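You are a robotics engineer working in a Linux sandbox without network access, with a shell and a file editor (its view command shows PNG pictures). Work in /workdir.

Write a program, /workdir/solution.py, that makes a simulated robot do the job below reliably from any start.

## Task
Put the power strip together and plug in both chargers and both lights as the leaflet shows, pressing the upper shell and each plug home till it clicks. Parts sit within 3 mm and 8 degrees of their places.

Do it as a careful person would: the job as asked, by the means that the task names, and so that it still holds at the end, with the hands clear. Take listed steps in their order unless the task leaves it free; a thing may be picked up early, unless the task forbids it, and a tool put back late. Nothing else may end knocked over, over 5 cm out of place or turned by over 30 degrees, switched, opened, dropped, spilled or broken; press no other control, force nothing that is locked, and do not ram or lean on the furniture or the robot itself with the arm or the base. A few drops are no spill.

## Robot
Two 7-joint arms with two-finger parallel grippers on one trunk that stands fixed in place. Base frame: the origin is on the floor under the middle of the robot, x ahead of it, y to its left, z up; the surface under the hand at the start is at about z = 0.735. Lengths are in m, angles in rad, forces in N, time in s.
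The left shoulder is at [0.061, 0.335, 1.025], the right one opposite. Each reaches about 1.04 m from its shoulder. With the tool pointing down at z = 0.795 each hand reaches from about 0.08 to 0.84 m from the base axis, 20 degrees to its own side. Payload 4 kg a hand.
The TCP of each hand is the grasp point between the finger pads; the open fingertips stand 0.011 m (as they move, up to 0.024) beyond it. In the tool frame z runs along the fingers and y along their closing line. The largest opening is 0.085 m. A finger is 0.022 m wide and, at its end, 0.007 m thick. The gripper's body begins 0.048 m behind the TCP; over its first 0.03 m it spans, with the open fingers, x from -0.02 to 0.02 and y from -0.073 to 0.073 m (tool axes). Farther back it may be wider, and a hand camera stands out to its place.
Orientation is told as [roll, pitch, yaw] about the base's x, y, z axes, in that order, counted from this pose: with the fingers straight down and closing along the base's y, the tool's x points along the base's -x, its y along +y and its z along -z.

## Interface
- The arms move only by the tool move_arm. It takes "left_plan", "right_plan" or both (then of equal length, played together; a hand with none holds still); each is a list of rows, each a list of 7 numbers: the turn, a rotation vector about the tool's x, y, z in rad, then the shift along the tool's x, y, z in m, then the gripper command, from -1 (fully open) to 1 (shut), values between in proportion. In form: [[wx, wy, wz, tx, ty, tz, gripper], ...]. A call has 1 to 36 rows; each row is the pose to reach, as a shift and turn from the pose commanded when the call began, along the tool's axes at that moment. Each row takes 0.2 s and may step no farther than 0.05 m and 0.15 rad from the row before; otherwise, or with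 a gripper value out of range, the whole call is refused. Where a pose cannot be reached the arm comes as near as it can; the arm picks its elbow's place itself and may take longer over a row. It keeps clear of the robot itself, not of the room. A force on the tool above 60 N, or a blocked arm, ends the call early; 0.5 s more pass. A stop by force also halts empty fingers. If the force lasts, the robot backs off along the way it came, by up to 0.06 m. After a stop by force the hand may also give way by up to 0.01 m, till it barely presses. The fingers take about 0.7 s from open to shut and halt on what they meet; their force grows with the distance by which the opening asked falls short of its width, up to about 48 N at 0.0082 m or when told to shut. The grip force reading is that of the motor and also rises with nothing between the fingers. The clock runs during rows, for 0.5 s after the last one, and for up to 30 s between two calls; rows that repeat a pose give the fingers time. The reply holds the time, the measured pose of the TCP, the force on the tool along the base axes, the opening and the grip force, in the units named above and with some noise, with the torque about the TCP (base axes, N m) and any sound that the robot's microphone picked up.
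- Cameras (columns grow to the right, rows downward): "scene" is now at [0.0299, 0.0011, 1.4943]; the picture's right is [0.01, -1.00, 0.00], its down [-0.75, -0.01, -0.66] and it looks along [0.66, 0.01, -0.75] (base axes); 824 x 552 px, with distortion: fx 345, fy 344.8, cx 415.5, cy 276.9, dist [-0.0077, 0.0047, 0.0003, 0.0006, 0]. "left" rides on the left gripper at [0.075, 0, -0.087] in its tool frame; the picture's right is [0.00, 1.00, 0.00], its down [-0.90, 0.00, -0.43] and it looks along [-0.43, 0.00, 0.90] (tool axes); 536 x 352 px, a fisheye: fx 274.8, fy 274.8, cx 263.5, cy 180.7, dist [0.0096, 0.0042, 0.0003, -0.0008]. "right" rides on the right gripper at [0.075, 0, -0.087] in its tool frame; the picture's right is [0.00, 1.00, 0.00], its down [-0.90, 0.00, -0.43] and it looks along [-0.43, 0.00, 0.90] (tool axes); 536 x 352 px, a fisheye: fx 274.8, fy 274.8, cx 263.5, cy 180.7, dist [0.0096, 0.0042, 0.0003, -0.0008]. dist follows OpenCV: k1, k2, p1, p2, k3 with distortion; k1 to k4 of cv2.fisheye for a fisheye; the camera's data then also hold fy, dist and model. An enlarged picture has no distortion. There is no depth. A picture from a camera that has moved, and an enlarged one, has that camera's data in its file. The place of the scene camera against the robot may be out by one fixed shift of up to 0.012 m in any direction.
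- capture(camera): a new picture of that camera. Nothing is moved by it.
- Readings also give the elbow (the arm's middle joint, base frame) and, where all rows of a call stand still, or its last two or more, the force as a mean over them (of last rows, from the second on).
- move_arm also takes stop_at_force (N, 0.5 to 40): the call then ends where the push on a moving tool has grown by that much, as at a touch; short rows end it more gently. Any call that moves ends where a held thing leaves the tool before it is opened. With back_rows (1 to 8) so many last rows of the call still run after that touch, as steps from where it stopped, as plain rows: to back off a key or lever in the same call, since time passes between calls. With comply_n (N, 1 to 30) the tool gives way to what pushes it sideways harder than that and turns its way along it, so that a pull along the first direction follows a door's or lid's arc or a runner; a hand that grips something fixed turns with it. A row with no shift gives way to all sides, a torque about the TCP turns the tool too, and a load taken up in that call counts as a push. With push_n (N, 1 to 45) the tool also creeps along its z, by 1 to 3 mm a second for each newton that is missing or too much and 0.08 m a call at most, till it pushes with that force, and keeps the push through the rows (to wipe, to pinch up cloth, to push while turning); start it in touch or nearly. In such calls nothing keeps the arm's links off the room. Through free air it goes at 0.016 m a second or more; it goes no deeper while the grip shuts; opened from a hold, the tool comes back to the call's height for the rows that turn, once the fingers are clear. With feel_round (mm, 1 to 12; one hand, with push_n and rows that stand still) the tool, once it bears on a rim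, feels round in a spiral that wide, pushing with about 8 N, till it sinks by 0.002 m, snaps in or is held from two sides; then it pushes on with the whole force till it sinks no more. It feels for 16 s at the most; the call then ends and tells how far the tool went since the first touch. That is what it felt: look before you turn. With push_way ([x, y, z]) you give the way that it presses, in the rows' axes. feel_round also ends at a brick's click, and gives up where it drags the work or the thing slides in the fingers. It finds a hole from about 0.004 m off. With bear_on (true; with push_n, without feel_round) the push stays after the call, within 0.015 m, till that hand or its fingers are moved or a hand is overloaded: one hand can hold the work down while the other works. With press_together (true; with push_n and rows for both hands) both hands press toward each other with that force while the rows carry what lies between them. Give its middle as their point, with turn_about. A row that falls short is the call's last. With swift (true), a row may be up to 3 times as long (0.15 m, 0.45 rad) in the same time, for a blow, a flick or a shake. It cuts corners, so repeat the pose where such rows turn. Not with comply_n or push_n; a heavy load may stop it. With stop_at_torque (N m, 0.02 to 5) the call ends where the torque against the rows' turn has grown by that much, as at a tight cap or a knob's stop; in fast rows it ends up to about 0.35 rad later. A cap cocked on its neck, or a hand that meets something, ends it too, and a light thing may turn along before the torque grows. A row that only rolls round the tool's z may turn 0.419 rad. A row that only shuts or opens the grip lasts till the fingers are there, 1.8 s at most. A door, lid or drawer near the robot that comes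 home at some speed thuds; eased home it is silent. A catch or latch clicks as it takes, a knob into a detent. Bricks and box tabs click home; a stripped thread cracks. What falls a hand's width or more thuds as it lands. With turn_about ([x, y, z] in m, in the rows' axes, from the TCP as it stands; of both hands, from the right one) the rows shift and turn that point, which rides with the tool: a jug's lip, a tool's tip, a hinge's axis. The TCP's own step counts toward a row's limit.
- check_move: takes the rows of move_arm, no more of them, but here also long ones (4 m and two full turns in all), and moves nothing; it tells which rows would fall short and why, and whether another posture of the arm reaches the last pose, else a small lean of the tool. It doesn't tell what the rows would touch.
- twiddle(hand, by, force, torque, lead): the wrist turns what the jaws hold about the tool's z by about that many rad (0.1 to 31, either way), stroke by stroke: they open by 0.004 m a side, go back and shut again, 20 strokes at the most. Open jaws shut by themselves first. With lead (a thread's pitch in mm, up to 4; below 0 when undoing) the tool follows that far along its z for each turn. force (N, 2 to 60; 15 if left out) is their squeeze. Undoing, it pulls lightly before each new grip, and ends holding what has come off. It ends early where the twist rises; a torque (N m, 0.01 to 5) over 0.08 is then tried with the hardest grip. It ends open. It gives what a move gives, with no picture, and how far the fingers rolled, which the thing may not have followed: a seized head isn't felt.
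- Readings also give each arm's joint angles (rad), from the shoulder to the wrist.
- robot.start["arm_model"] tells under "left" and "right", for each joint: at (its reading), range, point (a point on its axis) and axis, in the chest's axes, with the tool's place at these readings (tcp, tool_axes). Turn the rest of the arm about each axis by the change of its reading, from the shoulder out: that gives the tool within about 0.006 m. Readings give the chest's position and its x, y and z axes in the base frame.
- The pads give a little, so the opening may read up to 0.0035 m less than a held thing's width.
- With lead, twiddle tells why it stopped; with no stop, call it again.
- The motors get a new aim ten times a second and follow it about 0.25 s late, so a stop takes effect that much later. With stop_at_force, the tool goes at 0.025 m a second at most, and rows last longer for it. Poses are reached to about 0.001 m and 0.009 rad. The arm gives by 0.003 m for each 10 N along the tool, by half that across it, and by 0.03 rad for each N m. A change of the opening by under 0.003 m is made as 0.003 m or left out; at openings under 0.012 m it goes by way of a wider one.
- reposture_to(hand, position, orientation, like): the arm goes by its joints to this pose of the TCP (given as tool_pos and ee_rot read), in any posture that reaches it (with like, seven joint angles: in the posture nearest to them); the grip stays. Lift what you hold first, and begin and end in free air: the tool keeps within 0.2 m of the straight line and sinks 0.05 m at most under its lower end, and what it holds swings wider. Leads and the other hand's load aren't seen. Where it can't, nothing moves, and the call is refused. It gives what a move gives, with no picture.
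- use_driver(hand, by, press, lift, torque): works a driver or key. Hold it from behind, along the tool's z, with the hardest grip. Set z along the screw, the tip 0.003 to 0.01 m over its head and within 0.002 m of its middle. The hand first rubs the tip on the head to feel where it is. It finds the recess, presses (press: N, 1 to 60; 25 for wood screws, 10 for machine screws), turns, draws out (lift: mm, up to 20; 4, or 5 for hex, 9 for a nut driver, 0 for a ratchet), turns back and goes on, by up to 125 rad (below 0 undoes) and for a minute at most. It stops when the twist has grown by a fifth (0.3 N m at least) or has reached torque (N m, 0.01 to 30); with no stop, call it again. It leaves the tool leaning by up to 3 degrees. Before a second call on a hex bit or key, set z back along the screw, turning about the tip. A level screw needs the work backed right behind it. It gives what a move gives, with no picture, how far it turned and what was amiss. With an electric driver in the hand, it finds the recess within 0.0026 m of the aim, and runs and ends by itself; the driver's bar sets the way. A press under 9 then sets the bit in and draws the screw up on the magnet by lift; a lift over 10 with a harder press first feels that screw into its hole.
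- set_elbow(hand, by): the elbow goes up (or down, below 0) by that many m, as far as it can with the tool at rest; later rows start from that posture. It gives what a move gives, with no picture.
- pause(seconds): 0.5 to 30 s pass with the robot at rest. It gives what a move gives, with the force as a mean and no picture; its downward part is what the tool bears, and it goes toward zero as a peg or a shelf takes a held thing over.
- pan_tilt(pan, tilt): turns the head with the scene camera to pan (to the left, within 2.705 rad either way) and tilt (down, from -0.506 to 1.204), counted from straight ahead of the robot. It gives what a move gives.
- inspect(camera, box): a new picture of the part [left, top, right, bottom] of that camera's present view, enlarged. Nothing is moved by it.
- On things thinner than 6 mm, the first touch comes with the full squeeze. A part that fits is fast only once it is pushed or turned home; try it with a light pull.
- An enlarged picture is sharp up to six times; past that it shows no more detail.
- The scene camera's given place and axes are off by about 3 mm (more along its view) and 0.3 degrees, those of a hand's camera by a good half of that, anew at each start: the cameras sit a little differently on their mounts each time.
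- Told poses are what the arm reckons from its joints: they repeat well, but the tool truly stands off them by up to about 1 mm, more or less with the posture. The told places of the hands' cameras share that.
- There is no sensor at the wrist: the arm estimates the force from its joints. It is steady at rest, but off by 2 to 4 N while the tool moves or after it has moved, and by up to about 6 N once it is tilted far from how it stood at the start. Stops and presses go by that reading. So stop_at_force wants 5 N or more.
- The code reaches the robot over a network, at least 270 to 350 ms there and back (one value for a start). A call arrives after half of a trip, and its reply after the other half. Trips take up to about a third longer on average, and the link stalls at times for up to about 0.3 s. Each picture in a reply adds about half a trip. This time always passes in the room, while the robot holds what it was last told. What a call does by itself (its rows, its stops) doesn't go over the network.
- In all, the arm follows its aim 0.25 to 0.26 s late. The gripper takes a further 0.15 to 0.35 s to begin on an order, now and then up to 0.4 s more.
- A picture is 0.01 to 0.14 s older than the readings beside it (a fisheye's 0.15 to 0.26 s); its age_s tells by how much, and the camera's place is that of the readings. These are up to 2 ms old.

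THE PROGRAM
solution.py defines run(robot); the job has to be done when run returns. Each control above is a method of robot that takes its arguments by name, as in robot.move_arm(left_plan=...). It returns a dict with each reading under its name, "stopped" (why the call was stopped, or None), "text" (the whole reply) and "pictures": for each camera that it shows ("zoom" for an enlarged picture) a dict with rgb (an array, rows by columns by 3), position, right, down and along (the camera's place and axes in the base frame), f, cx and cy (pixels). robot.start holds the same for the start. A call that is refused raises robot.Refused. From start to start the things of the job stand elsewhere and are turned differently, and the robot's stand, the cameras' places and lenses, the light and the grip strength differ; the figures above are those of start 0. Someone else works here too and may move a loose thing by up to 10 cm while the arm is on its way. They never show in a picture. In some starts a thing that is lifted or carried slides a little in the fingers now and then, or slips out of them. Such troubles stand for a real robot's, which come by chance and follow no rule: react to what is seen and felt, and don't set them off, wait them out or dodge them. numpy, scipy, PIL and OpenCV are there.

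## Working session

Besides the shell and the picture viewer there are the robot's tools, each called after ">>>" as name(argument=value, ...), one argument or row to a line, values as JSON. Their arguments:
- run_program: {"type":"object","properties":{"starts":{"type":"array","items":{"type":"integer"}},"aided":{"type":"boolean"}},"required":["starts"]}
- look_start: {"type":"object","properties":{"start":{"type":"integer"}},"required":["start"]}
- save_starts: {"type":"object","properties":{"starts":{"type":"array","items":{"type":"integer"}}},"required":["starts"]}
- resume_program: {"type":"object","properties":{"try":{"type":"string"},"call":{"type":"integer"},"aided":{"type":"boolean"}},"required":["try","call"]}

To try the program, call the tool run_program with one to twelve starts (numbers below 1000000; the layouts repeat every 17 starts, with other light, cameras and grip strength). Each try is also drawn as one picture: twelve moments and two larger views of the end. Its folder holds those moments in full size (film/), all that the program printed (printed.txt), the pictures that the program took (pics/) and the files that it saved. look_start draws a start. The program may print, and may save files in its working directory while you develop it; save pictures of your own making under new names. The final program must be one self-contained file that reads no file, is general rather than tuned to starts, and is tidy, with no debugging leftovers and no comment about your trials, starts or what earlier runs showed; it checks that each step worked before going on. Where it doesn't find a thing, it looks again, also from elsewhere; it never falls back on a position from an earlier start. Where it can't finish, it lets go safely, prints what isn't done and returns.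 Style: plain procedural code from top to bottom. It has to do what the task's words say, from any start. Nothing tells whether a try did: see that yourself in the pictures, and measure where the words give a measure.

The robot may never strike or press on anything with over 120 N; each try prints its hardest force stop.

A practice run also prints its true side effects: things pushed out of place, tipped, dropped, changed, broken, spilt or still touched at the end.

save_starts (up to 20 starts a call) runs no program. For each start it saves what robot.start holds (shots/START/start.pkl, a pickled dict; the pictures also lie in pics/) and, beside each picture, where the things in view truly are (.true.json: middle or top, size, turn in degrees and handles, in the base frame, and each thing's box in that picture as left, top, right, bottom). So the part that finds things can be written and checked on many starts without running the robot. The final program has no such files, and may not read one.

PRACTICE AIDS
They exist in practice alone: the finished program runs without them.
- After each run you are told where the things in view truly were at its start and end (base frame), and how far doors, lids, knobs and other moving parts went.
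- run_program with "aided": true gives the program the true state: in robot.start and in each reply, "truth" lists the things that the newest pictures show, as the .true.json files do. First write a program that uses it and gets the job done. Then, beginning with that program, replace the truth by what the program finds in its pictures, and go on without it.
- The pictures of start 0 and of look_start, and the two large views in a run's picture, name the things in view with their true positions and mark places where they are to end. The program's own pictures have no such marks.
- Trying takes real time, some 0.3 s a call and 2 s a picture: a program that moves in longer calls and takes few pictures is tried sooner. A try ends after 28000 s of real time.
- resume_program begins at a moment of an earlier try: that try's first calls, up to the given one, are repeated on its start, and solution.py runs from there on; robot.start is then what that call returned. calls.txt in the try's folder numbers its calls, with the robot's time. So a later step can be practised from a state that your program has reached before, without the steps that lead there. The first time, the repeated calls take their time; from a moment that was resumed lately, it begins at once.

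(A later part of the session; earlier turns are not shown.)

```bash
cd /workdir && cat src/f_plan.py src/g_travel.py
```

```text
# ---------------------------------------------------------------------------
# Room for the hand: height maps of what stands on the table, one cell to the millimetre.
# ---------------------------------------------------------------------------

MAP_CORNER = np.array([200.0, -850.0])
MAP_SIZE = np.array([950, 1700])
# Grades of clearance, each as a distance aside and a distance above.
CLEARANCES = ((1, 0.7), (2, 1.5), (4, 2.5), (8, 3.5))


def height_map(world, *without):
    heights = np.full(MAP_SIZE, TABLE_HEIGHT, np.float32)
    for body, pose in [(BOARD, world["strip"])] + scenery(world, *without):
        back = inv(pose)
        ray = np.where(np.abs(back[:3, 2]) < 1e-9, 1e-9, back[:3, 2])
        for solid in body["solids"]:
            corners = apply(pose, solid["middle"] + SIGNS * solid["half"])[:, :2] - MAP_CORNER
            low, high = np.clip([corners.min(0), corners.max(0) + 1], 0, MAP_SIZE).astype(int)
            cells = np.mgrid[low[0]:high[0], low[1]:high[1], 0:1][..., 0].transpose(1, 2, 0) + (*MAP_CORNER, 0)
            starts = apply(back, cells) - solid["middle"]
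            a, b = (-solid["half"] - starts) / ray, (solid["half"] - starts) / ray
            enter, leave = np.minimum(a, b).max(-1), np.maximum(a, b).min(-1)
            window = heights[low[0]:high[0], low[1]:high[1]]
            window[:] = np.where(enter < leave, np.maximum(window, leave), window)
    return heights


def widened(heights, aside, above=0.0):
    return cv2.dilate(heights, cv2.getStructuringElement(cv2.MORPH_ELLIPSE, (2 * aside + 1,) * 2)) + above


def graded_maps(world, *without):
    heights = height_map(world, *without)
    return [widened(heights, *grade) for grade in CLEARANCES]


def map_at(grid, points):
    cells = np.clip(np.rint(points[..., :2] - MAP_CORNER).astype(int), 0, MAP_SIZE - 1)
    return grid[cells[..., 0], cells[..., 1]]


def headroom(heights, points):
    """The least height of points (along the last but one axis) over a map."""
    return (points[..., 2] - map_at(heights, points)).min(-1)


@functools.lru_cache(None)
def hand_points(opening, spread):
    fingers = surface_points(finger_solids(opening, spread), (2.8, 2.8, 5, 5, 7, 7, 9, 9))
    return np.vstack([fingers, HAND_BODY_POINTS])


def underside(points):
    """The lowest of the points over each patch of floor, leaving out those too high to meet anything."""
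    points = points[np.argsort(points[:, 2])]
    points = points[(points[:, 2] < points[0, 2] + 85) | (np.abs(points[:, :2]).max(1) > 60)]
    return points[np.unique(np.rint(points[:, :2] / 2.5) @ (1, 1000), return_index=True)[1]]


def clearance_grades(maps, turn, positions, opening, spread):
    """For a turn of the tool and each of its positions, how many grades of clearance the hand keeps."""
    points, grades = underside(hand_points(opening, spread) @ turn.T), np.zeros(len(positions), int)
    for grade, heights in enumerate(maps):
        alive = np.nonzero(grades == grade)[0]
        grades[alive] += headroom(heights, positions[alive, None] + points) > 0
    return grades


# ---------------------------------------------------------------------------
# Choosing how to grip a part so that the same grip can also put it where it is to go.
# ---------------------------------------------------------------------------

LOOK_RISE = 45.0
MOST_LEAN = np.radians(62)
UPPER_ARM, FOREARM = 420.8, 314.4
MEETING_POINT = (500, 0, 880)
PICK_SPREADS = (7.0, 3.5)
GRADE_WORTH = np.array([-np.inf, -3.5, -1.5, -0.4, 0.0])


def strain(world, hand, turn, positions):
    """What it costs the arm to hold the tool at these positions or a little over them; infinite if it can't."""
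    wrists = positions - WRIST_LENGTH * turn[:, 2] - world[hand]["shoulder"]
    span = np.maximum(np.linalg.norm(wrists, axis=1), np.linalg.norm(wrists + LOOK_RISE * EZ, axis=1))
    along = unit(wrists)
    at_wrist = np.arccos(np.clip((span ** 2 + FOREARM ** 2 - UPPER_ARM ** 2) / (2 * span * FOREARM), -1, 1))
    forearms = np.cos(at_wrist)[:, None] * along - np.sin(at_wrist)[:, None] * unit(EZ - along[:, 2:] * along)
    bend = np.arccos(np.clip(forearms @ turn[:, 2], -1, 1))
    wound = wrist_turn(world, hand, axes_frame(positions.mean(0), *turn.T))[0]
    lean = np.arccos(np.clip(-turn[2, 2], -1, 1))
    cost = (np.maximum(span - 700, 0) / 20) ** 2 + (lean / 0.8) ** 2 + 4 * np.maximum(0.45 - bend, 0)
    cost += 0.1 * abs(wound - 1.5) + 3 * max(0.4 - wound, wound - 5.0, 0)
    return np.where((span < ARM_REACH) & (bend < 1.95) & (0.05 < wound < 5.5), cost, np.inf)


def easiest(world, poses):
    """The hand, and the one of the tool poses, that strain an arm least."""
    options = [(strain(world, hand, pose[:3, :3], pose[None, :3, 3])[0], hand, pose)
               for hand in HANDS for pose in poses]
    cost, hand, pose = min(options, key=lambda option: option[0])
    if np.isinf(cost):
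        raise Trouble("neither hand reaches there")
    return hand, pose


@functools.lru_cache(None)
def holds_of(kind, number, angle):
    """Where the tool can stand on a pair of faces with its fingers at an angle, and how well each place holds."""
    body, face = KINDS[kind]["body"], KINDS[kind]["faces"][number]
    across, first, second = np.eye(3)[(face["axis"] + np.arange(3)) % 3]
    along = np.cos(angle) * first + np.sin(angle) * second
    aside, width = np.cross(across, along), (face["high"] - face["low"]) @ across
    sizes, middle = (face["high"] - face["low"]) * (1 - across), (face["high"] + face["low"]) / 2
    steps = [((np.arange(n) + 0.5) / n - 0.5) * size for n, size in zip(np.maximum(sizes // 1.2, 1), sizes)]
    patch = middle + np.array(list(itertools.product(*steps)))
    steps = [np.linspace(-0.6, 0.6, 13) * max(size, 14) * (size > 0) if size < 100 else np.linspace(-48, 48, 9)
             for size in sizes]
    tips = middle + np.unique(list(itertools.product(*steps)), axis=0)
    depth = (tips @ along)[:, None] - patch @ along
    touch = (np.abs((tips @ aside)[:, None] - patch @ aside) < 11) & (depth > 0) & (depth < 37)
    area = touch.mean(1) * np.prod(sizes + across)
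    off = touch @ patch / np.maximum(touch.sum(1), 1)[:, None] - body["middle"]
    worth = face["worth"] + 1.5 * np.log(np.clip(area, 1, 400) / 100) - np.linalg.norm(off * (1, 1, 0.3), axis=1) / 15
    positions = apply(face["axes"], tips - fingertip(width) * along)
    turn = face["axes"][:3, :3] @ np.array([aside, across, along]).T
    local = (surface_points(body["solids"], [3.5] * 9)[None] - positions[:, None]) @ turn
    in_line = np.abs(local[..., 0]) < 12.5
    under_pad = in_line & (np.abs(local[..., 1]) > width / 2 + 0.5) & (local[..., 2] < fingertip(width) + 1.5)
    in_palm = (np.abs(local[..., 0]) < 22) & (local[..., 2] < -32)
    free = (area > face["least_area"]) & ~(under_pad | in_palm).any(1)
    return turn, positions[free], worth[free], width


def release_spread(width):
    """How far each finger opens to let go; the jaws can't stand at under 12 mm."""
    return max(3.0, (13 - width) / 2)


def can_point(turn):
    """Whether the tool's lean, and the tilt of its closing line, are within bounds."""
    return turn[2, 2] < -np.cos(MOST_LEAN) and abs(turn[2, 1]) < 0.72


def picks_for(world, kind, pose, maps):
    """All the grips with which a hand can take a part at a pose, each with the worth of its holds."""
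    picks = []
    for number, angle in itertools.product(range(len(KINDS[kind]["faces"])), np.radians(np.arange(0, 360, 5))):
        grip, holds, worth, width = holds_of(kind, number, angle)
        if not len(holds) or not can_point(pose[:3, :3] @ grip):
            continue
        starts, spreads = apply(pose, holds), np.maximum(PICK_SPREADS, release_spread(width))
        for grip in (grip, grip * (-1, -1, 1)):
            turn = pose[:3, :3] @ grip
            costs = {hand: strain(world, hand, turn, starts) for hand in HANDS}
            if np.isinf(list(costs.values())).all():
                continue
            room = np.array([GRADE_WORTH[clearance_grades(maps, turn, starts, width, spread)] - 1.2 * index
                             for index, spread in enumerate(spreads)])
            for hand in HANDS:
                total = worth + room.max(0) - costs[hand]
                good = np.isfinite(total)
                if good.any():
                    picks.append(dict(hand=hand, grip=grip, width=width, holds=holds[good], worth=total[good],
                                      pose=pose, openings=width + 2 * spreads[room.argmax(0)[good]]))
    return picks


def plans_for(world, picks, targets, maps, seated, drop=0.0):
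    """Ways to put a part at one of the targets with one of the grips that can take it, the best first."""
    plans = []
    for pick, target in itertools.product(picks, targets):
        hand, width, turn = pick["hand"], pick["width"], target[:3, :3] @ pick["grip"]
        if not can_point(turn):
            continue
        ends = apply(raised(target, drop), pick["holds"])
        total = pick["worth"] - strain(world, hand, turn, ends)
        if np.isfinite(total).any():
            total = total + 0.6 * GRADE_WORTH[clearance_grades(maps, turn, ends, width, release_spread(width))]
        best = total.argmax()
        if np.isfinite(total[best]):
            grasp = axes_frame(pick["holds"][best], *pick["grip"].T)
            winding = [wrist_turn(world, hand, place @ grasp)[0] for place in (pick["pose"], target)]
            plans.append(dict(hand=hand, grasp=grasp, width=width, opening=pick["openings"][best], target=target,
                              seated=seated, worth=total[best] - 0.2 * np.ptp(winding)))
    return sorted(plans, key=lambda plan: -plan["worth"])


def goals_of(world, thing):
    goal = world["strip"] @ frame(thing["goal"])
    return [goal, goal @ frame(turn=(0, 0, np.pi))] if KINDS[thing["kind"]]["reversible"] else [goal]


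def free_spots(world, thing, maps):
    """Places on the board with the most room around them, near the robot and the part rather than far."""
    level = world["strip"][2, 3]
    room = cv2.distanceTransform((np.abs(maps[0] - level - CLEARANCES[0][1]) < 0.5).astype(np.uint8), cv2.DIST_L2, 5)
    open_air = cv2.distanceTransform((maps[0] < level + 6).astype(np.uint8), cv2.DIST_L2, 5)
    cells = np.argwhere(room[::10, ::10] > 34) * 10
    spots = np.c_[cells + MAP_CORNER, np.full(len(cells), level)]
    worth = np.minimum(open_air[tuple(cells.T)], 75) - 0.15 * spots[:, 0] - 0.05 * np.linalg.norm(
        spots - centre_of(thing), axis=1)
    chosen = []
    for spot in spots[np.argsort(-worth)]:
        if all(np.linalg.norm(spot - other) > 70 for other in chosen):
            chosen.append(spot)
    return chosen[:4]


def seating_plans(world, thing, picks, maps):
    return plans_for(world, picks, goals_of(world, thing), maps, True, KINDS[thing["kind"]].get("drop", 0.0))


def staging_plans(world, thing, picks, maps):
    """Ways to move a part to a free spot from which it can be put in its place, the best first."""
    body, spots = body_of(thing), free_spots(world, thing, maps)
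    sides = [rest for rest in RESTS + [frame(turn=(0, -QUARTER, 0)), frame(turn=(-QUARTER, 0, 0))]
             if steady(body, rest)]
    sides.sort(key=lambda rest: -rest[2, :3] @ thing["pose"][2, :3])
    for rest, spot in itertools.product(sides[:5], spots):
        plans, rise = [], np.ptp(apply(rest, body["skin"])[:, 2]) / 2
        for yaw in np.arange(8) * np.pi / 4:
            stage = frame(spot + rise * EZ, (0, 0, yaw)) @ rest @ frame(-body["middle"])
            if headroom(maps[-1], apply(stage, surface_points(body["solids"], [5] * 9))) < -CLEARANCES[-1][1] - 1:
                continue
            there = plans_for(world, picks, [stage], maps, False)[:3]
            onward = there and seating_plans(world, thing, picks_for(world, thing["kind"], stage, maps), maps)
            if onward:
                plans += [dict(plan, worth=plan["worth"] + onward[0]["worth"]) for plan in there]
        if plans:
            return sorted(plans, key=lambda plan: -plan["worth"])
    return []


def passing_plans(world, thing, picks, maps):
    """Ways to lift a long part off its side and pass it to the other hand, which can put it in; the best first."""
    plans = []
    for hand, yaw, swap in itertools.product(HANDS, (-0.5, 0, 0.5), (0, np.pi)):
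        place = frame(MEETING_POINT, yaw * EZ) @ frame(turn=SIDE[hand] * np.pi / 4 * EX) @ frame(turn=swap * EZ)
        gives = plans_for(world, [pick for pick in picks if pick["hand"] == hand], [place], maps, False)[:6]
        takes = gives and seating_plans(
            world, thing, [pick for pick in picks_for(world, thing["kind"], place, maps) if pick["hand"] != hand], maps)
        for give, take in itertools.product(gives, takes[:10]):
            giver, taker = (apply(plan["grasp"], hand_points(round(plan["opening"]), 0.0)) for plan in (give, take))
            gap = KDTree(giver).query(taker)[0].min()
            if gap > 12:
                plans.append(dict(give, onward=take, worth=give["worth"] + take["worth"] + min(gap, 35) / 8))
    return sorted(plans, key=lambda plan: -plan["worth"])


def steady(body, rest):
    """Whether a shape can stand in an attitude: low enough, and on a base that isn't narrow."""
    points = apply(rest, body["skin"])
    base = points[points[:, 2] < points[:, 2].min() + 1.5]
    return np.ptp(base[:, :2], axis=0).min() > 0.3 * np.ptp(points[:, 2])


# ---------------------------------------------------------------------------
# Getting about.
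# ---------------------------------------------------------------------------

LOOSE_HEIGHT = 45.0
TOUCH = 8.0
PARKING_YAW = 1.2
PARKING_JOINTS = [-0.45, 0.1, 0.0, 1.8, 0.0, 1.2, 2.2]


def parking_pose(hand):
    return tool_pose((380, 480 * SIDE[hand], 1000), PARKING_YAW * SIDE[hand])


def unwind(world, hand):
    """Parks an arm, from free air, in the posture that all other moves start from."""
    arm, pose = world[hand], parking_pose(hand)
    try:
        note_readings(world, world["robot"].reposture_to(
            hand=hand, position=list(pose[:3, 3] / 1000), orientation=[0, 0, PARKING_YAW * SIDE[hand]],
            like=PARKING_JOINTS))
        arm["aim"] = arm["pose"]
    except world["robot"].Refused:
        move(world, hand, pose)


def route(world, hand, start, goal, opening, load=None, grasp=None):
    """The two corners of a way up, across and down that keeps the hand and its load clear."""
    points = hand_points(round(opening), 0.0)
    if load:
        points = np.vstack([points, apply(inv(grasp), surface_points(body_of(load)["solids"], [8] * 9))])
    heights = np.maximum(widened(height_map(world, load), 12, 10), world["strip"][2, 3] + LOOSE_HEIGHT)
    level = max(pose[2, 3] - headroom(heights, apply(pose, points))
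                for pose in [start] + poses_between(world, hand, start, goal, 20))
    return [raised(pose, max(0.0, level - pose[2, 3])) for pose in (start, goal)]


def go(world, hand, goal, **options):
    """A move through free air; nothing should stop it."""
    stopped = move(world, hand, goal, **options)
    if stopped:
        raise Trouble(f"the {hand} hand was stopped: {stopped}")


def go_over(world, hand, pose):
    """Brings the tool straight over a pose, at the height where it is."""
    go(world, hand, raised(pose, world[hand]["aim"][2, 3] - pose[2, 3]), step=15.0, settle=1)


def lower(world, hand, goal, step=5.0):
    """Goes slowly to a pose, or till the hand touches something. Returns how far it stayed above it."""
    move(world, hand, goal, step=step, touching=True, stop_at_force=TOUCH)
    return world[hand]["pose"][2, 3] - goal[2, 3]


def travel(world, hand, goal, opening=None):
    """Takes the tool over everything to a pose, or to the lowest safe place above it."""
    arm = world[hand]
    if off_by(goal, parking_pose(hand))[0] > 1:
        park(world, OTHER[hand])
    widest = arm["width"] if arm["load"] else max(arm["width"], opening or 0)
    up, over = route(world, hand, arm["aim"], goal, widest, arm["load"], arm.get("grasp"))
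    if up[2, 3] > arm["aim"][2, 3] + 2:
        go(world, hand, up, step=15.0 if arm["load"] else 30.0)
    go(world, hand, over, step=32.0 if arm["load"] else 46.0, opening=opening, settle=2)
    if off_by(arm["pose"], over)[0] > 8:
        raise Trouble(f"the {hand} hand fell short")


def park(world, hand):
    if off_by(world[hand]["pose"], parking_pose(hand))[0] > 20:
        travel(world, hand, parking_pose(hand))


def in_reach(world, hand, poses):
    """Whether the robot says that the tool can go through the poses."""
    path = [world[hand]["aim"]]
    for pose in poses:
        path += poses_between(world, hand, path[-1], pose, 200)
    rows = np.array(rows_for(path[0], path[1:], world[hand]["opening"]))
    for before, row in zip(rows, rows[1:]):
        if np.linalg.norm(row[:3] - before[:3]) > np.pi:
            row[:3] -= 2 * np.pi * unit(row[:3])
    try:
        return "fall short" not in world["robot"].check_move(**{hand + "_plan": rows.tolist()})["text"]
    except world["robot"].Refused:
        return False
```

```bash
cd /workdir && cat src/b_models.py src/d_arm.py
```

```text
# ---------------------------------------------------------------------------
# The kit. In a part's own frame x runs along the strip, y across it and z up from its foot.
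# The strip's frame lies on the board under the lower shell's middle, with x away from "MAINS IN".
# ---------------------------------------------------------------------------

TABLE_HEIGHT = 735.0
BOARD_THICKNESS = 9.0
SHELL_FLOOR = 4.0
STRIP_TOP = 33.6
SOCKETS = (-36.0, 12.0, 60.0)
WINDOWS = [(-104, 11.2, 15.2), (-77, 16.8, 31.1), *[(x, 35.2, 35.2) for x in SOCKETS], (108, 23.0, 31.2)]
CLIPS = [(x + step, 0, 11) for x in (-48, 0, 48) for step in (-2, 0, 2)]
PINS = [block(3.6, (y - 1.8, y + 1.8), (-15, 2), "steel", 1.79, True) for y in (-9.5, 9.5)]

JIG = shape(
    [block((i * 70.2, i * 109.8), (j * 27.7, j * 38.7), (3.89, 3.9), "wood") for i in (-1, 1) for j in (-1, 1)]
    + [block((i * 135.6, i * 146.6), 39.6, (3.89, 3.9), "wood") for i in (-1, 1)]
    + [block((x - 16, x + 16), (118, 162), (0, 16.8), "wood") for x in (200, 260, 320)]
    + [block((123, 147), (124, 156), (0, 13.8), "wood")]
    + [block((x - 7.5, x + 7.5), (y + j * 2, y + j * 7), (0, 5))
       for x in (-70, 40) for y in (105, 165) for j in (-1, 1)]
    + [block(265, 49, (0, 12)), block(270, 54, (0, 3))])
TABLE_TOP = shape([block(1100, (-120, 260), (-100, 100))])
BOARD = shape([block(740, (-90, 210), (-BOARD_THICKNESS, 0))])
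LEAFLET = shape([block(421, (0, 299), (-3, 0), "grey"), block(421, (10, 299), (-20, -3))])
LEAFLET_PLACE = frame((0, 241, -8), (np.pi / 3, 0, 0))


def charger(colour):
    return shape([block(24, 36, (0, 40), colour, 4.0), *PINS], [(rectangle(0, 0, 40, 5, 11.5), colour)])


def grip_face(axis, width, first, second, least_area=45, yaw=0.0, worth=0.0):
    """Two faces that the jaws can take: the axis between them and their spans along the other axes."""
    spans = [(-s / 2, s / 2) if np.isscalar(s) else s for s in (first, second)]
    spans.insert(axis % 3, (-width / 2, width / 2) if np.isscalar(width) else width)
    low, high = np.array(spans, float).T
    return dict(axis=axis, low=low, high=high, least_area=least_area, axes=frame(turn=(0, 0, yaw)), worth=worth)


def module_faces(length):
    return [grip_face(1, 40, length, (2, 25.5)), grip_face(0, length, 40, (2, 25.5))]


def pin_face(height):
    """A plug's top and the tips of its pins; the pad has to cover both pins."""
    return grip_face(2, (-15, height), 7, 20, least_area=133, worth=-1.0)


CHARGER_FACES = [grip_face(1, 36, 17, (3.5, 36.5)), grip_face(0, 24, 29, (3.5, 36.5)), grip_face(2, (0, 40), 17, 29),
                 pin_face(40)]

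# For each kind of part: its shape, the colour that gives it away, the faces to grip, the depth of its seat and
# whether it is reversible (may go in turned by half a turn). Where they apply: the height over its place below
# which it is pressed hard till it clicks, the drop from which it is let into its slot, how far it slides in the
# fingers, how far aside it is held while the seat is looked at, and the opening with which fingertips press on it.
KINDS = {
    "contact bar": dict(
        body=shape([block(147, 2.85, (0.5, 13.5), "brass")]), colour="brass", depth=10, drop=4.5, reversible=False,
        slides=(6, 0.5, 0.5, 1, 0.5, 1), faces=[grip_face(1, 3, 147, (0, 13.5))]
        + [grip_face(2, (0, 13.5), span, 3, least_area=25) for span in ((-73, -48), (48, 73))]),
    "overload breaker": dict(
        body=shape([block(14, 40, (1.3, 25.5), "yellow"), block(10, 14, (25.5, 28), "grey"),
                    block(5, 5, (28, 32.8), "yellow", 0.6, True)]),
        colour="yellow", depth=10, reversible=False, faces=module_faces(14)),
    "rocker module": dict(
        body=shape([block(22, 40, (1.3, 25.5), "grey"), block(16, 30, (25.5, 29.5)),
                    block(12, 24, (30, 30.01), "red"), block(10, 16, (30, 33.5))]),
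        colour="red", depth=10, reversible=False, faces=module_faces(22)),
    "charging module": dict(
        body=shape([block(30, 40, (1.3, 25.5), "teal"), block(21, 29, (25.5, 29.6), "teal")],
                   [(rectangle(0, 0, 29.4, 5, 12.8), "teal")]),
        colour="teal", depth=10, reversible=False, faces=module_faces(30)),
    "socket insert": dict(
        body=shape([block(40, 40, (15.7, 25.5), "grey"), block(40, (14.4, 20), (1.3, 15.7), "grey"),
                    block(40, (-20, -14.4), (1.3, 15.7), "grey"), block(33.4, 33.4, (25.5, 29.6), "grey")],
                   [(circle(0, y, 29.4, 2.7), "grey") for y in (-9.5, 9.5)]),
        colour="grey", depth=14, reversible=True,
        faces=[grip_face(1, 40, 40, (2, 25.5)), grip_face(0, 40, 40, (15.7, 25.5)), grip_face(2, (0, 29.6), 33, 33)]),
    "upper shell": dict(
        body=shape([block(270, 54, (0, 29.5), "grey")],
                   [(rectangle(x, 0, 29.5, length, width), "grey") for x, length, width in WINDOWS], even=False),
        colour="grey", depth=34, clicks=3.8, aside=-50, press_opening=39, reversible=False,
        faces=[grip_face(1, 54, 270, (0, 29.5))]),
    "green charger": dict(
        body=charger("green"), colour="green", depth=15, clicks=12.5, reversible=True, faces=CHARGER_FACES),
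    "pink charger": dict(
        body=charger("pink"), colour="pink", depth=15, clicks=12.5, reversible=True, faces=CHARGER_FACES),
    "night light": dict(
        body=shape([block(30, 36, (0, 18), "grey", 4.0), block(28, 28, (10, 44), "orange", 8.0, True), *PINS]),
        colour="orange", depth=15, clicks=12.5, reversible=True,
        faces=[grip_face(1, 36, 23, (3.5, 14.5)), grip_face(0, 30, 29, (3.5, 14.5)), pin_face(44)]
        + [grip_face(0, 28, 7, (19, 36), 90, np.radians(yaw), -1.5) for yaw in (-70, -18, 18, 70)]),
    "stick lamp": dict(
        body=shape([block(12, 20, (0, 16), "purple", 2.0), block(10, 18, (13, 50), "grey", 3.0),
                    block(4.4, 12, (-11, 0))]),
        colour="purple", depth=11, clicks=9, reversible=False,
        faces=[grip_face(0, 10, 13, (24, 47.5)), grip_face(1, 18, 5, (24, 47.5)), grip_face(1, 20, 9, (1.5, 14.5))]),
}

# The leaflet's steps, in order: each part and where its foot sits in the strip's frame.
STEPS = [("contact bar", (11.5, 9.5, SHELL_FLOOR)), ("contact bar", (11.5, -9.5, SHELL_FLOOR)),
         ("overload breaker", (-104, 0, SHELL_FLOOR)), ("rocker module", (-77, 0, SHELL_FLOOR)),
         ("charging module", (108, 0, SHELL_FLOOR)), *[("socket insert", (x, 0, SHELL_FLOOR)) for x in SOCKETS],
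         ("upper shell", (0, 0, SHELL_FLOOR)),
         *[(kind, (x, 0, STRIP_TOP)) for kind, x in zip(("green charger", "pink charger", "night light"), SOCKETS)],
         ("stick lamp", (108, 0, STRIP_TOP))]


# ---------------------------------------------------------------------------
# The hand, in the tool's frame.
# ---------------------------------------------------------------------------

def fingertip(opening):
    """How far the fingertips stand beyond the tool's point."""
    return 57.15 * np.sqrt(1 - (opening / 114.3 - 0.087) ** 2) - 32.3


def finger_solids(opening, spread=0.0):
    """Pads and links, with the room that they sweep when each opens by so much more."""
    tip, inner = fingertip(opening), opening / 2
    return [block(width, (side * (inner + near), side * (inner + far + spread)), (tip - high, tip - low))
            for width, near, far, low, high in ((22, 0, 7.2, 0, 38), (20, 5, 15, 17, 32), (28, 0, 24, 30, 44),
                                                (40, -2, 33, 40, 66)) for side in (-1, 1)]


HAND_BODY = [block(40, 146, (-100, -52)), block(90, 90, (-310, -78), None, 15.0, True),
             block((58, 106), 32, (-124, -78)), block((40, 88), 96, (-168, -122)), block((-64, -35), 56, (-130, -80))]


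def surface_points(solids, spacings):
    clouds = []
    for solid, spacing in zip(solids, spacings):
        steps = [np.linspace(-1, 1, int(np.ceil(2 * half / spacing)) + 1) for half in solid["half"]]
        grid = np.stack(np.meshgrid(*steps), -1).reshape(-1, 3)
        grid = grid[np.abs(grid).max(1) > 0.999]
        if solid["round"]:
            grid[:, :2] /= np.maximum(np.linalg.norm(grid[:, :2], axis=1), 1)[:, None]
        clouds.append(solid["middle"] + grid * solid["half"])
    return np.vstack(clouds)


HAND_BODY_POINTS = surface_points(HAND_BODY, (20, 30, 16, 24, 16))


def hand_cover(opening):
    """What of the hand can hide things from its own camera."""
    tip, inner = fingertip(opening) - 4, opening / 2
    parts = ((21, inner + 1.2, inner + 7.5, tip - 36, tip), (20, inner + 5, inner + 15, tip - 30, tip - 14),
             (26, inner + 1.5, inner + 22, tip - 42, tip - 27), (34, inner / 2 + 7, inner + 33, -52, tip - 42))
    return shape([block(width, (side * near, side * far), (low, high))
                  for width, near, far, low, high in parts for side in (-1, 1)] + [block(34, 146, (-100, -54))])

# ---------------------------------------------------------------------------
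# Moving the arms and taking pictures.
# ---------------------------------------------------------------------------

HANDS = ("left", "right")
SIDE = {"left": 1, "right": -1}
OTHER = {"left": "right", "right": "left"}
FINGERS_DOWN = frame(turn=(0, np.pi, 0))
FULL_OPENING = 85.0
WRIST_LENGTH = 309.5
ARM_REACH = 731.0


class Trouble(Exception):
    """A step that didn't work as meant."""


def note_readings(world, reply):
    for hand in HANDS:
        arm = world[hand]
        if hand + "_tool_pos" in reply:
            turn = Rotation.from_euler("xyz", reply[hand + "_ee_rot"]).as_rotvec()
            arm["pose"] = frame(1000 * np.array(reply[hand + "_tool_pos"]), turn) @ FINGERS_DOWN
            arm["force"] = np.array(reply[hand + "_wrist_force"])
            arm["width"] = 1000 * reply[hand + "_grip_width"]
    world["clicks"] += len(re.findall("heard:.*(click|snap)", reply["text"]))


def tool_pose(position, yaw, lean=(0, 0, 0)):
    """Fingers down, turned by yaw about the vertical, then leant by a level rotation vector."""
    return frame(position, lean) @ frame(turn=(0, 0, yaw)) @ FINGERS_DOWN


def wrist_turn(world, hand, pose):
    """How far the wrist is wound from its stop (0 to a full turn), and the distance from shoulder to wrist."""
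    forearm = apply(pose, (0, 0, -WRIST_LENGTH)) - world[hand]["shoulder"]
    local = pose[:3, :3].T @ forearm
    return (SIDE[hand] * np.arctan2(-local[1], -local[0]) + 0.5) % (2 * np.pi) - 0.5, np.linalg.norm(forearm)


def pose_numbers(world, hand, pose):
    """Position, yaw and lean of a tool pose, with the yaw counted the way the wrist can wind."""
    axis = np.cross(-EZ, pose[:3, 2])
    lean = unit(axis) * np.arctan2(np.linalg.norm(axis), -pose[2, 2])
    upright = frame(turn=-lean) @ pose
    yaw = np.arctan2(-upright[1, 0], -upright[0, 0])
    wound = SIDE[hand] * wrist_turn(world, hand, pose)[0]
    return np.r_[pose[:3, 3], wound + wrap(yaw - wound), lean]


def poses_between(world, hand, start, end, step):
    """Evenly spaced poses, at most a step apart; a radian of turn counts as 330 mm."""
    a, b = pose_numbers(world, hand, start), pose_numbers(world, hand, end)
    turn = np.abs(b - a)[3] + np.linalg.norm((b - a)[4:])
    count = max(1, int(np.ceil(max(np.linalg.norm((b - a)[:3]), 330 * turn) / step)))
    return [tool_pose(n[:3], n[3], n[4:]) for n in np.linspace(a, b, count + 1)[1:]]


def rows_for(start, poses, opening):
    steps = [inv(start) @ pose for pose in poses]
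    grip = float(np.clip(1 - 2 * opening / FULL_OPENING, -1, 1))
    return [[*map(float, turn_of(step)), *map(float, step[:3, 3] / 1000), grip] for step in steps]


def lose_load(arm):
    thing, arm["load"] = arm["load"], None
    thing.update(pose=None, last=arm["pose"] @ inv(arm["grasp"]), fallen=True)
    return thing


def follow(world, hand, poses, opening=None, touching=False, **options):
    """Takes the tool through the poses, one row each. Returns why it stopped, if it did.

    Rows count from the commanded pose, which the robot doesn't tell; it is tracked here as the aim.
    In free air the measured pose corrects the aim; while touching it doesn't, since the arm gives.
    """
    arm = world[hand]
    arm["opening"] = arm["opening"] if opening is None else opening
    for first in range(0, len(poses), 36):
        part = poses[first:first + 36]
        reply = world["robot"].move_arm(**{hand + "_plan": rows_for(arm["aim"], part, arm["opening"])}, **options)
        note_readings(world, reply)
        gap, twist = off_by(arm["pose"], part[-1])
        if reply["stopped"] and not touching:
            arm["aim"] = arm["pose"]
        elif reply["stopped"]:
            way = unit(part[-1][:3, 3] - arm["aim"][:3, 3])
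            arm["aim"] = moved(part[-1], way * (way @ (arm["pose"] - part[-1])[:3, 3]))
        elif touching:
            arm["aim"] = part[-1]
        else:
            share = 1.0 if gap > 2.5 or twist > 0.025 else 0.25
            miss = inv(part[-1]) @ arm["pose"]
            arm["aim"] = part[-1] @ frame(share * miss[:3, 3], share * turn_of(miss))
        if reply["stopped"] and "left the tool" in reply["stopped"] and arm["load"]:
            raise Trouble(f"the {lose_load(arm)['kind']} slipped out of the fingers")
        if reply["stopped"]:
            return reply["stopped"]
    return None


def move(world, hand, goal, step=46.0, opening=None, settle=0, **options):
    poses = poses_between(world, hand, world[hand]["aim"], goal, step)
    return follow(world, hand, poses + [goal] * settle, opening, **options)


def off_by(pose, goal):
    return np.linalg.norm(pose[:3, 3] - goal[:3, 3]), np.linalg.norm(turn_of(inv(pose) @ goal))


def enlarge(world, camera, points, margin=0.0):
    """An enlarged picture of the part of a camera's view that holds the points."""
    lens = world[camera]["lens"]
    told = world[camera]["pose"] @ world[camera]["mount"]
    seen = apply(inv(told), points)
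    seen = (seen[:, None] + margin * SIGNS[::2, [0, 1]] @ np.eye(3)[:2]).reshape(-1, 3)
    outward = np.hypot(seen[:, 0], seen[:, 1]) + 1e-9
    angle = np.arctan2(outward, seen[:, 2])
    radius = angle if lens["model"] == "fisheye" else np.tan(np.minimum(angle, 1.4))
    pixels = lens["f"] * seen[:, :2] * (radius / outward)[:, None] + (lens["cx"], lens["cy"])
    size = np.array(lens["size"])
    low = np.clip(pixels.min(0), 0, size - 40)
    high = np.clip(pixels.max(0), low + 40, size)
    reply = world["robot"].inspect(camera=camera, box=[int(n) for n in (*low, *high)])
    view = make_view(reply["pictures"]["zoom"], world[camera]["mount_error"], world[camera]["cast"])
    if camera in HANDS:
        view["hand"] = [(hand_cover(world[camera]["width"]), world[camera]["pose"])]
    return view


def new_world(robot):
    start = robot.start
    things = [dict(kind=kind, goal=goal, pose=None, done=False, flat=False, measured=False, fallen=False,
                   grips=[], missed=[], stagings=0, presses=0, tries=0) for kind, goal in STEPS]
    world = dict(robot=robot, clicks=0, strip=None, leaflet=None, ready=False, things=things)
    for camera in (*HANDS, "scene"):
        picture = start["pictures"][camera]
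        lens = dict({key: picture[key] for key in ("model", "f", "cx", "cy")}, size=picture["rgb"].shape[1::-1])
        world[camera] = dict(lens=lens, pose=np.eye(4), mount_error=np.eye(4), cast=np.ones(3))
    note_readings(world, start)
    for camera in (*HANDS, "scene"):
        world[camera]["mount"] = inv(world[camera]["pose"]) @ told_pose(start["pictures"][camera])
    for hand in HANDS:
        shoulder = start["arm_model"][hand]["point"][1] @ np.array(start["chest axes"]) + start["chest position"]
        world[hand].update(shoulder=1000 * shoulder, opening=FULL_OPENING, aim=world[hand]["pose"], load=None)
    return world
```

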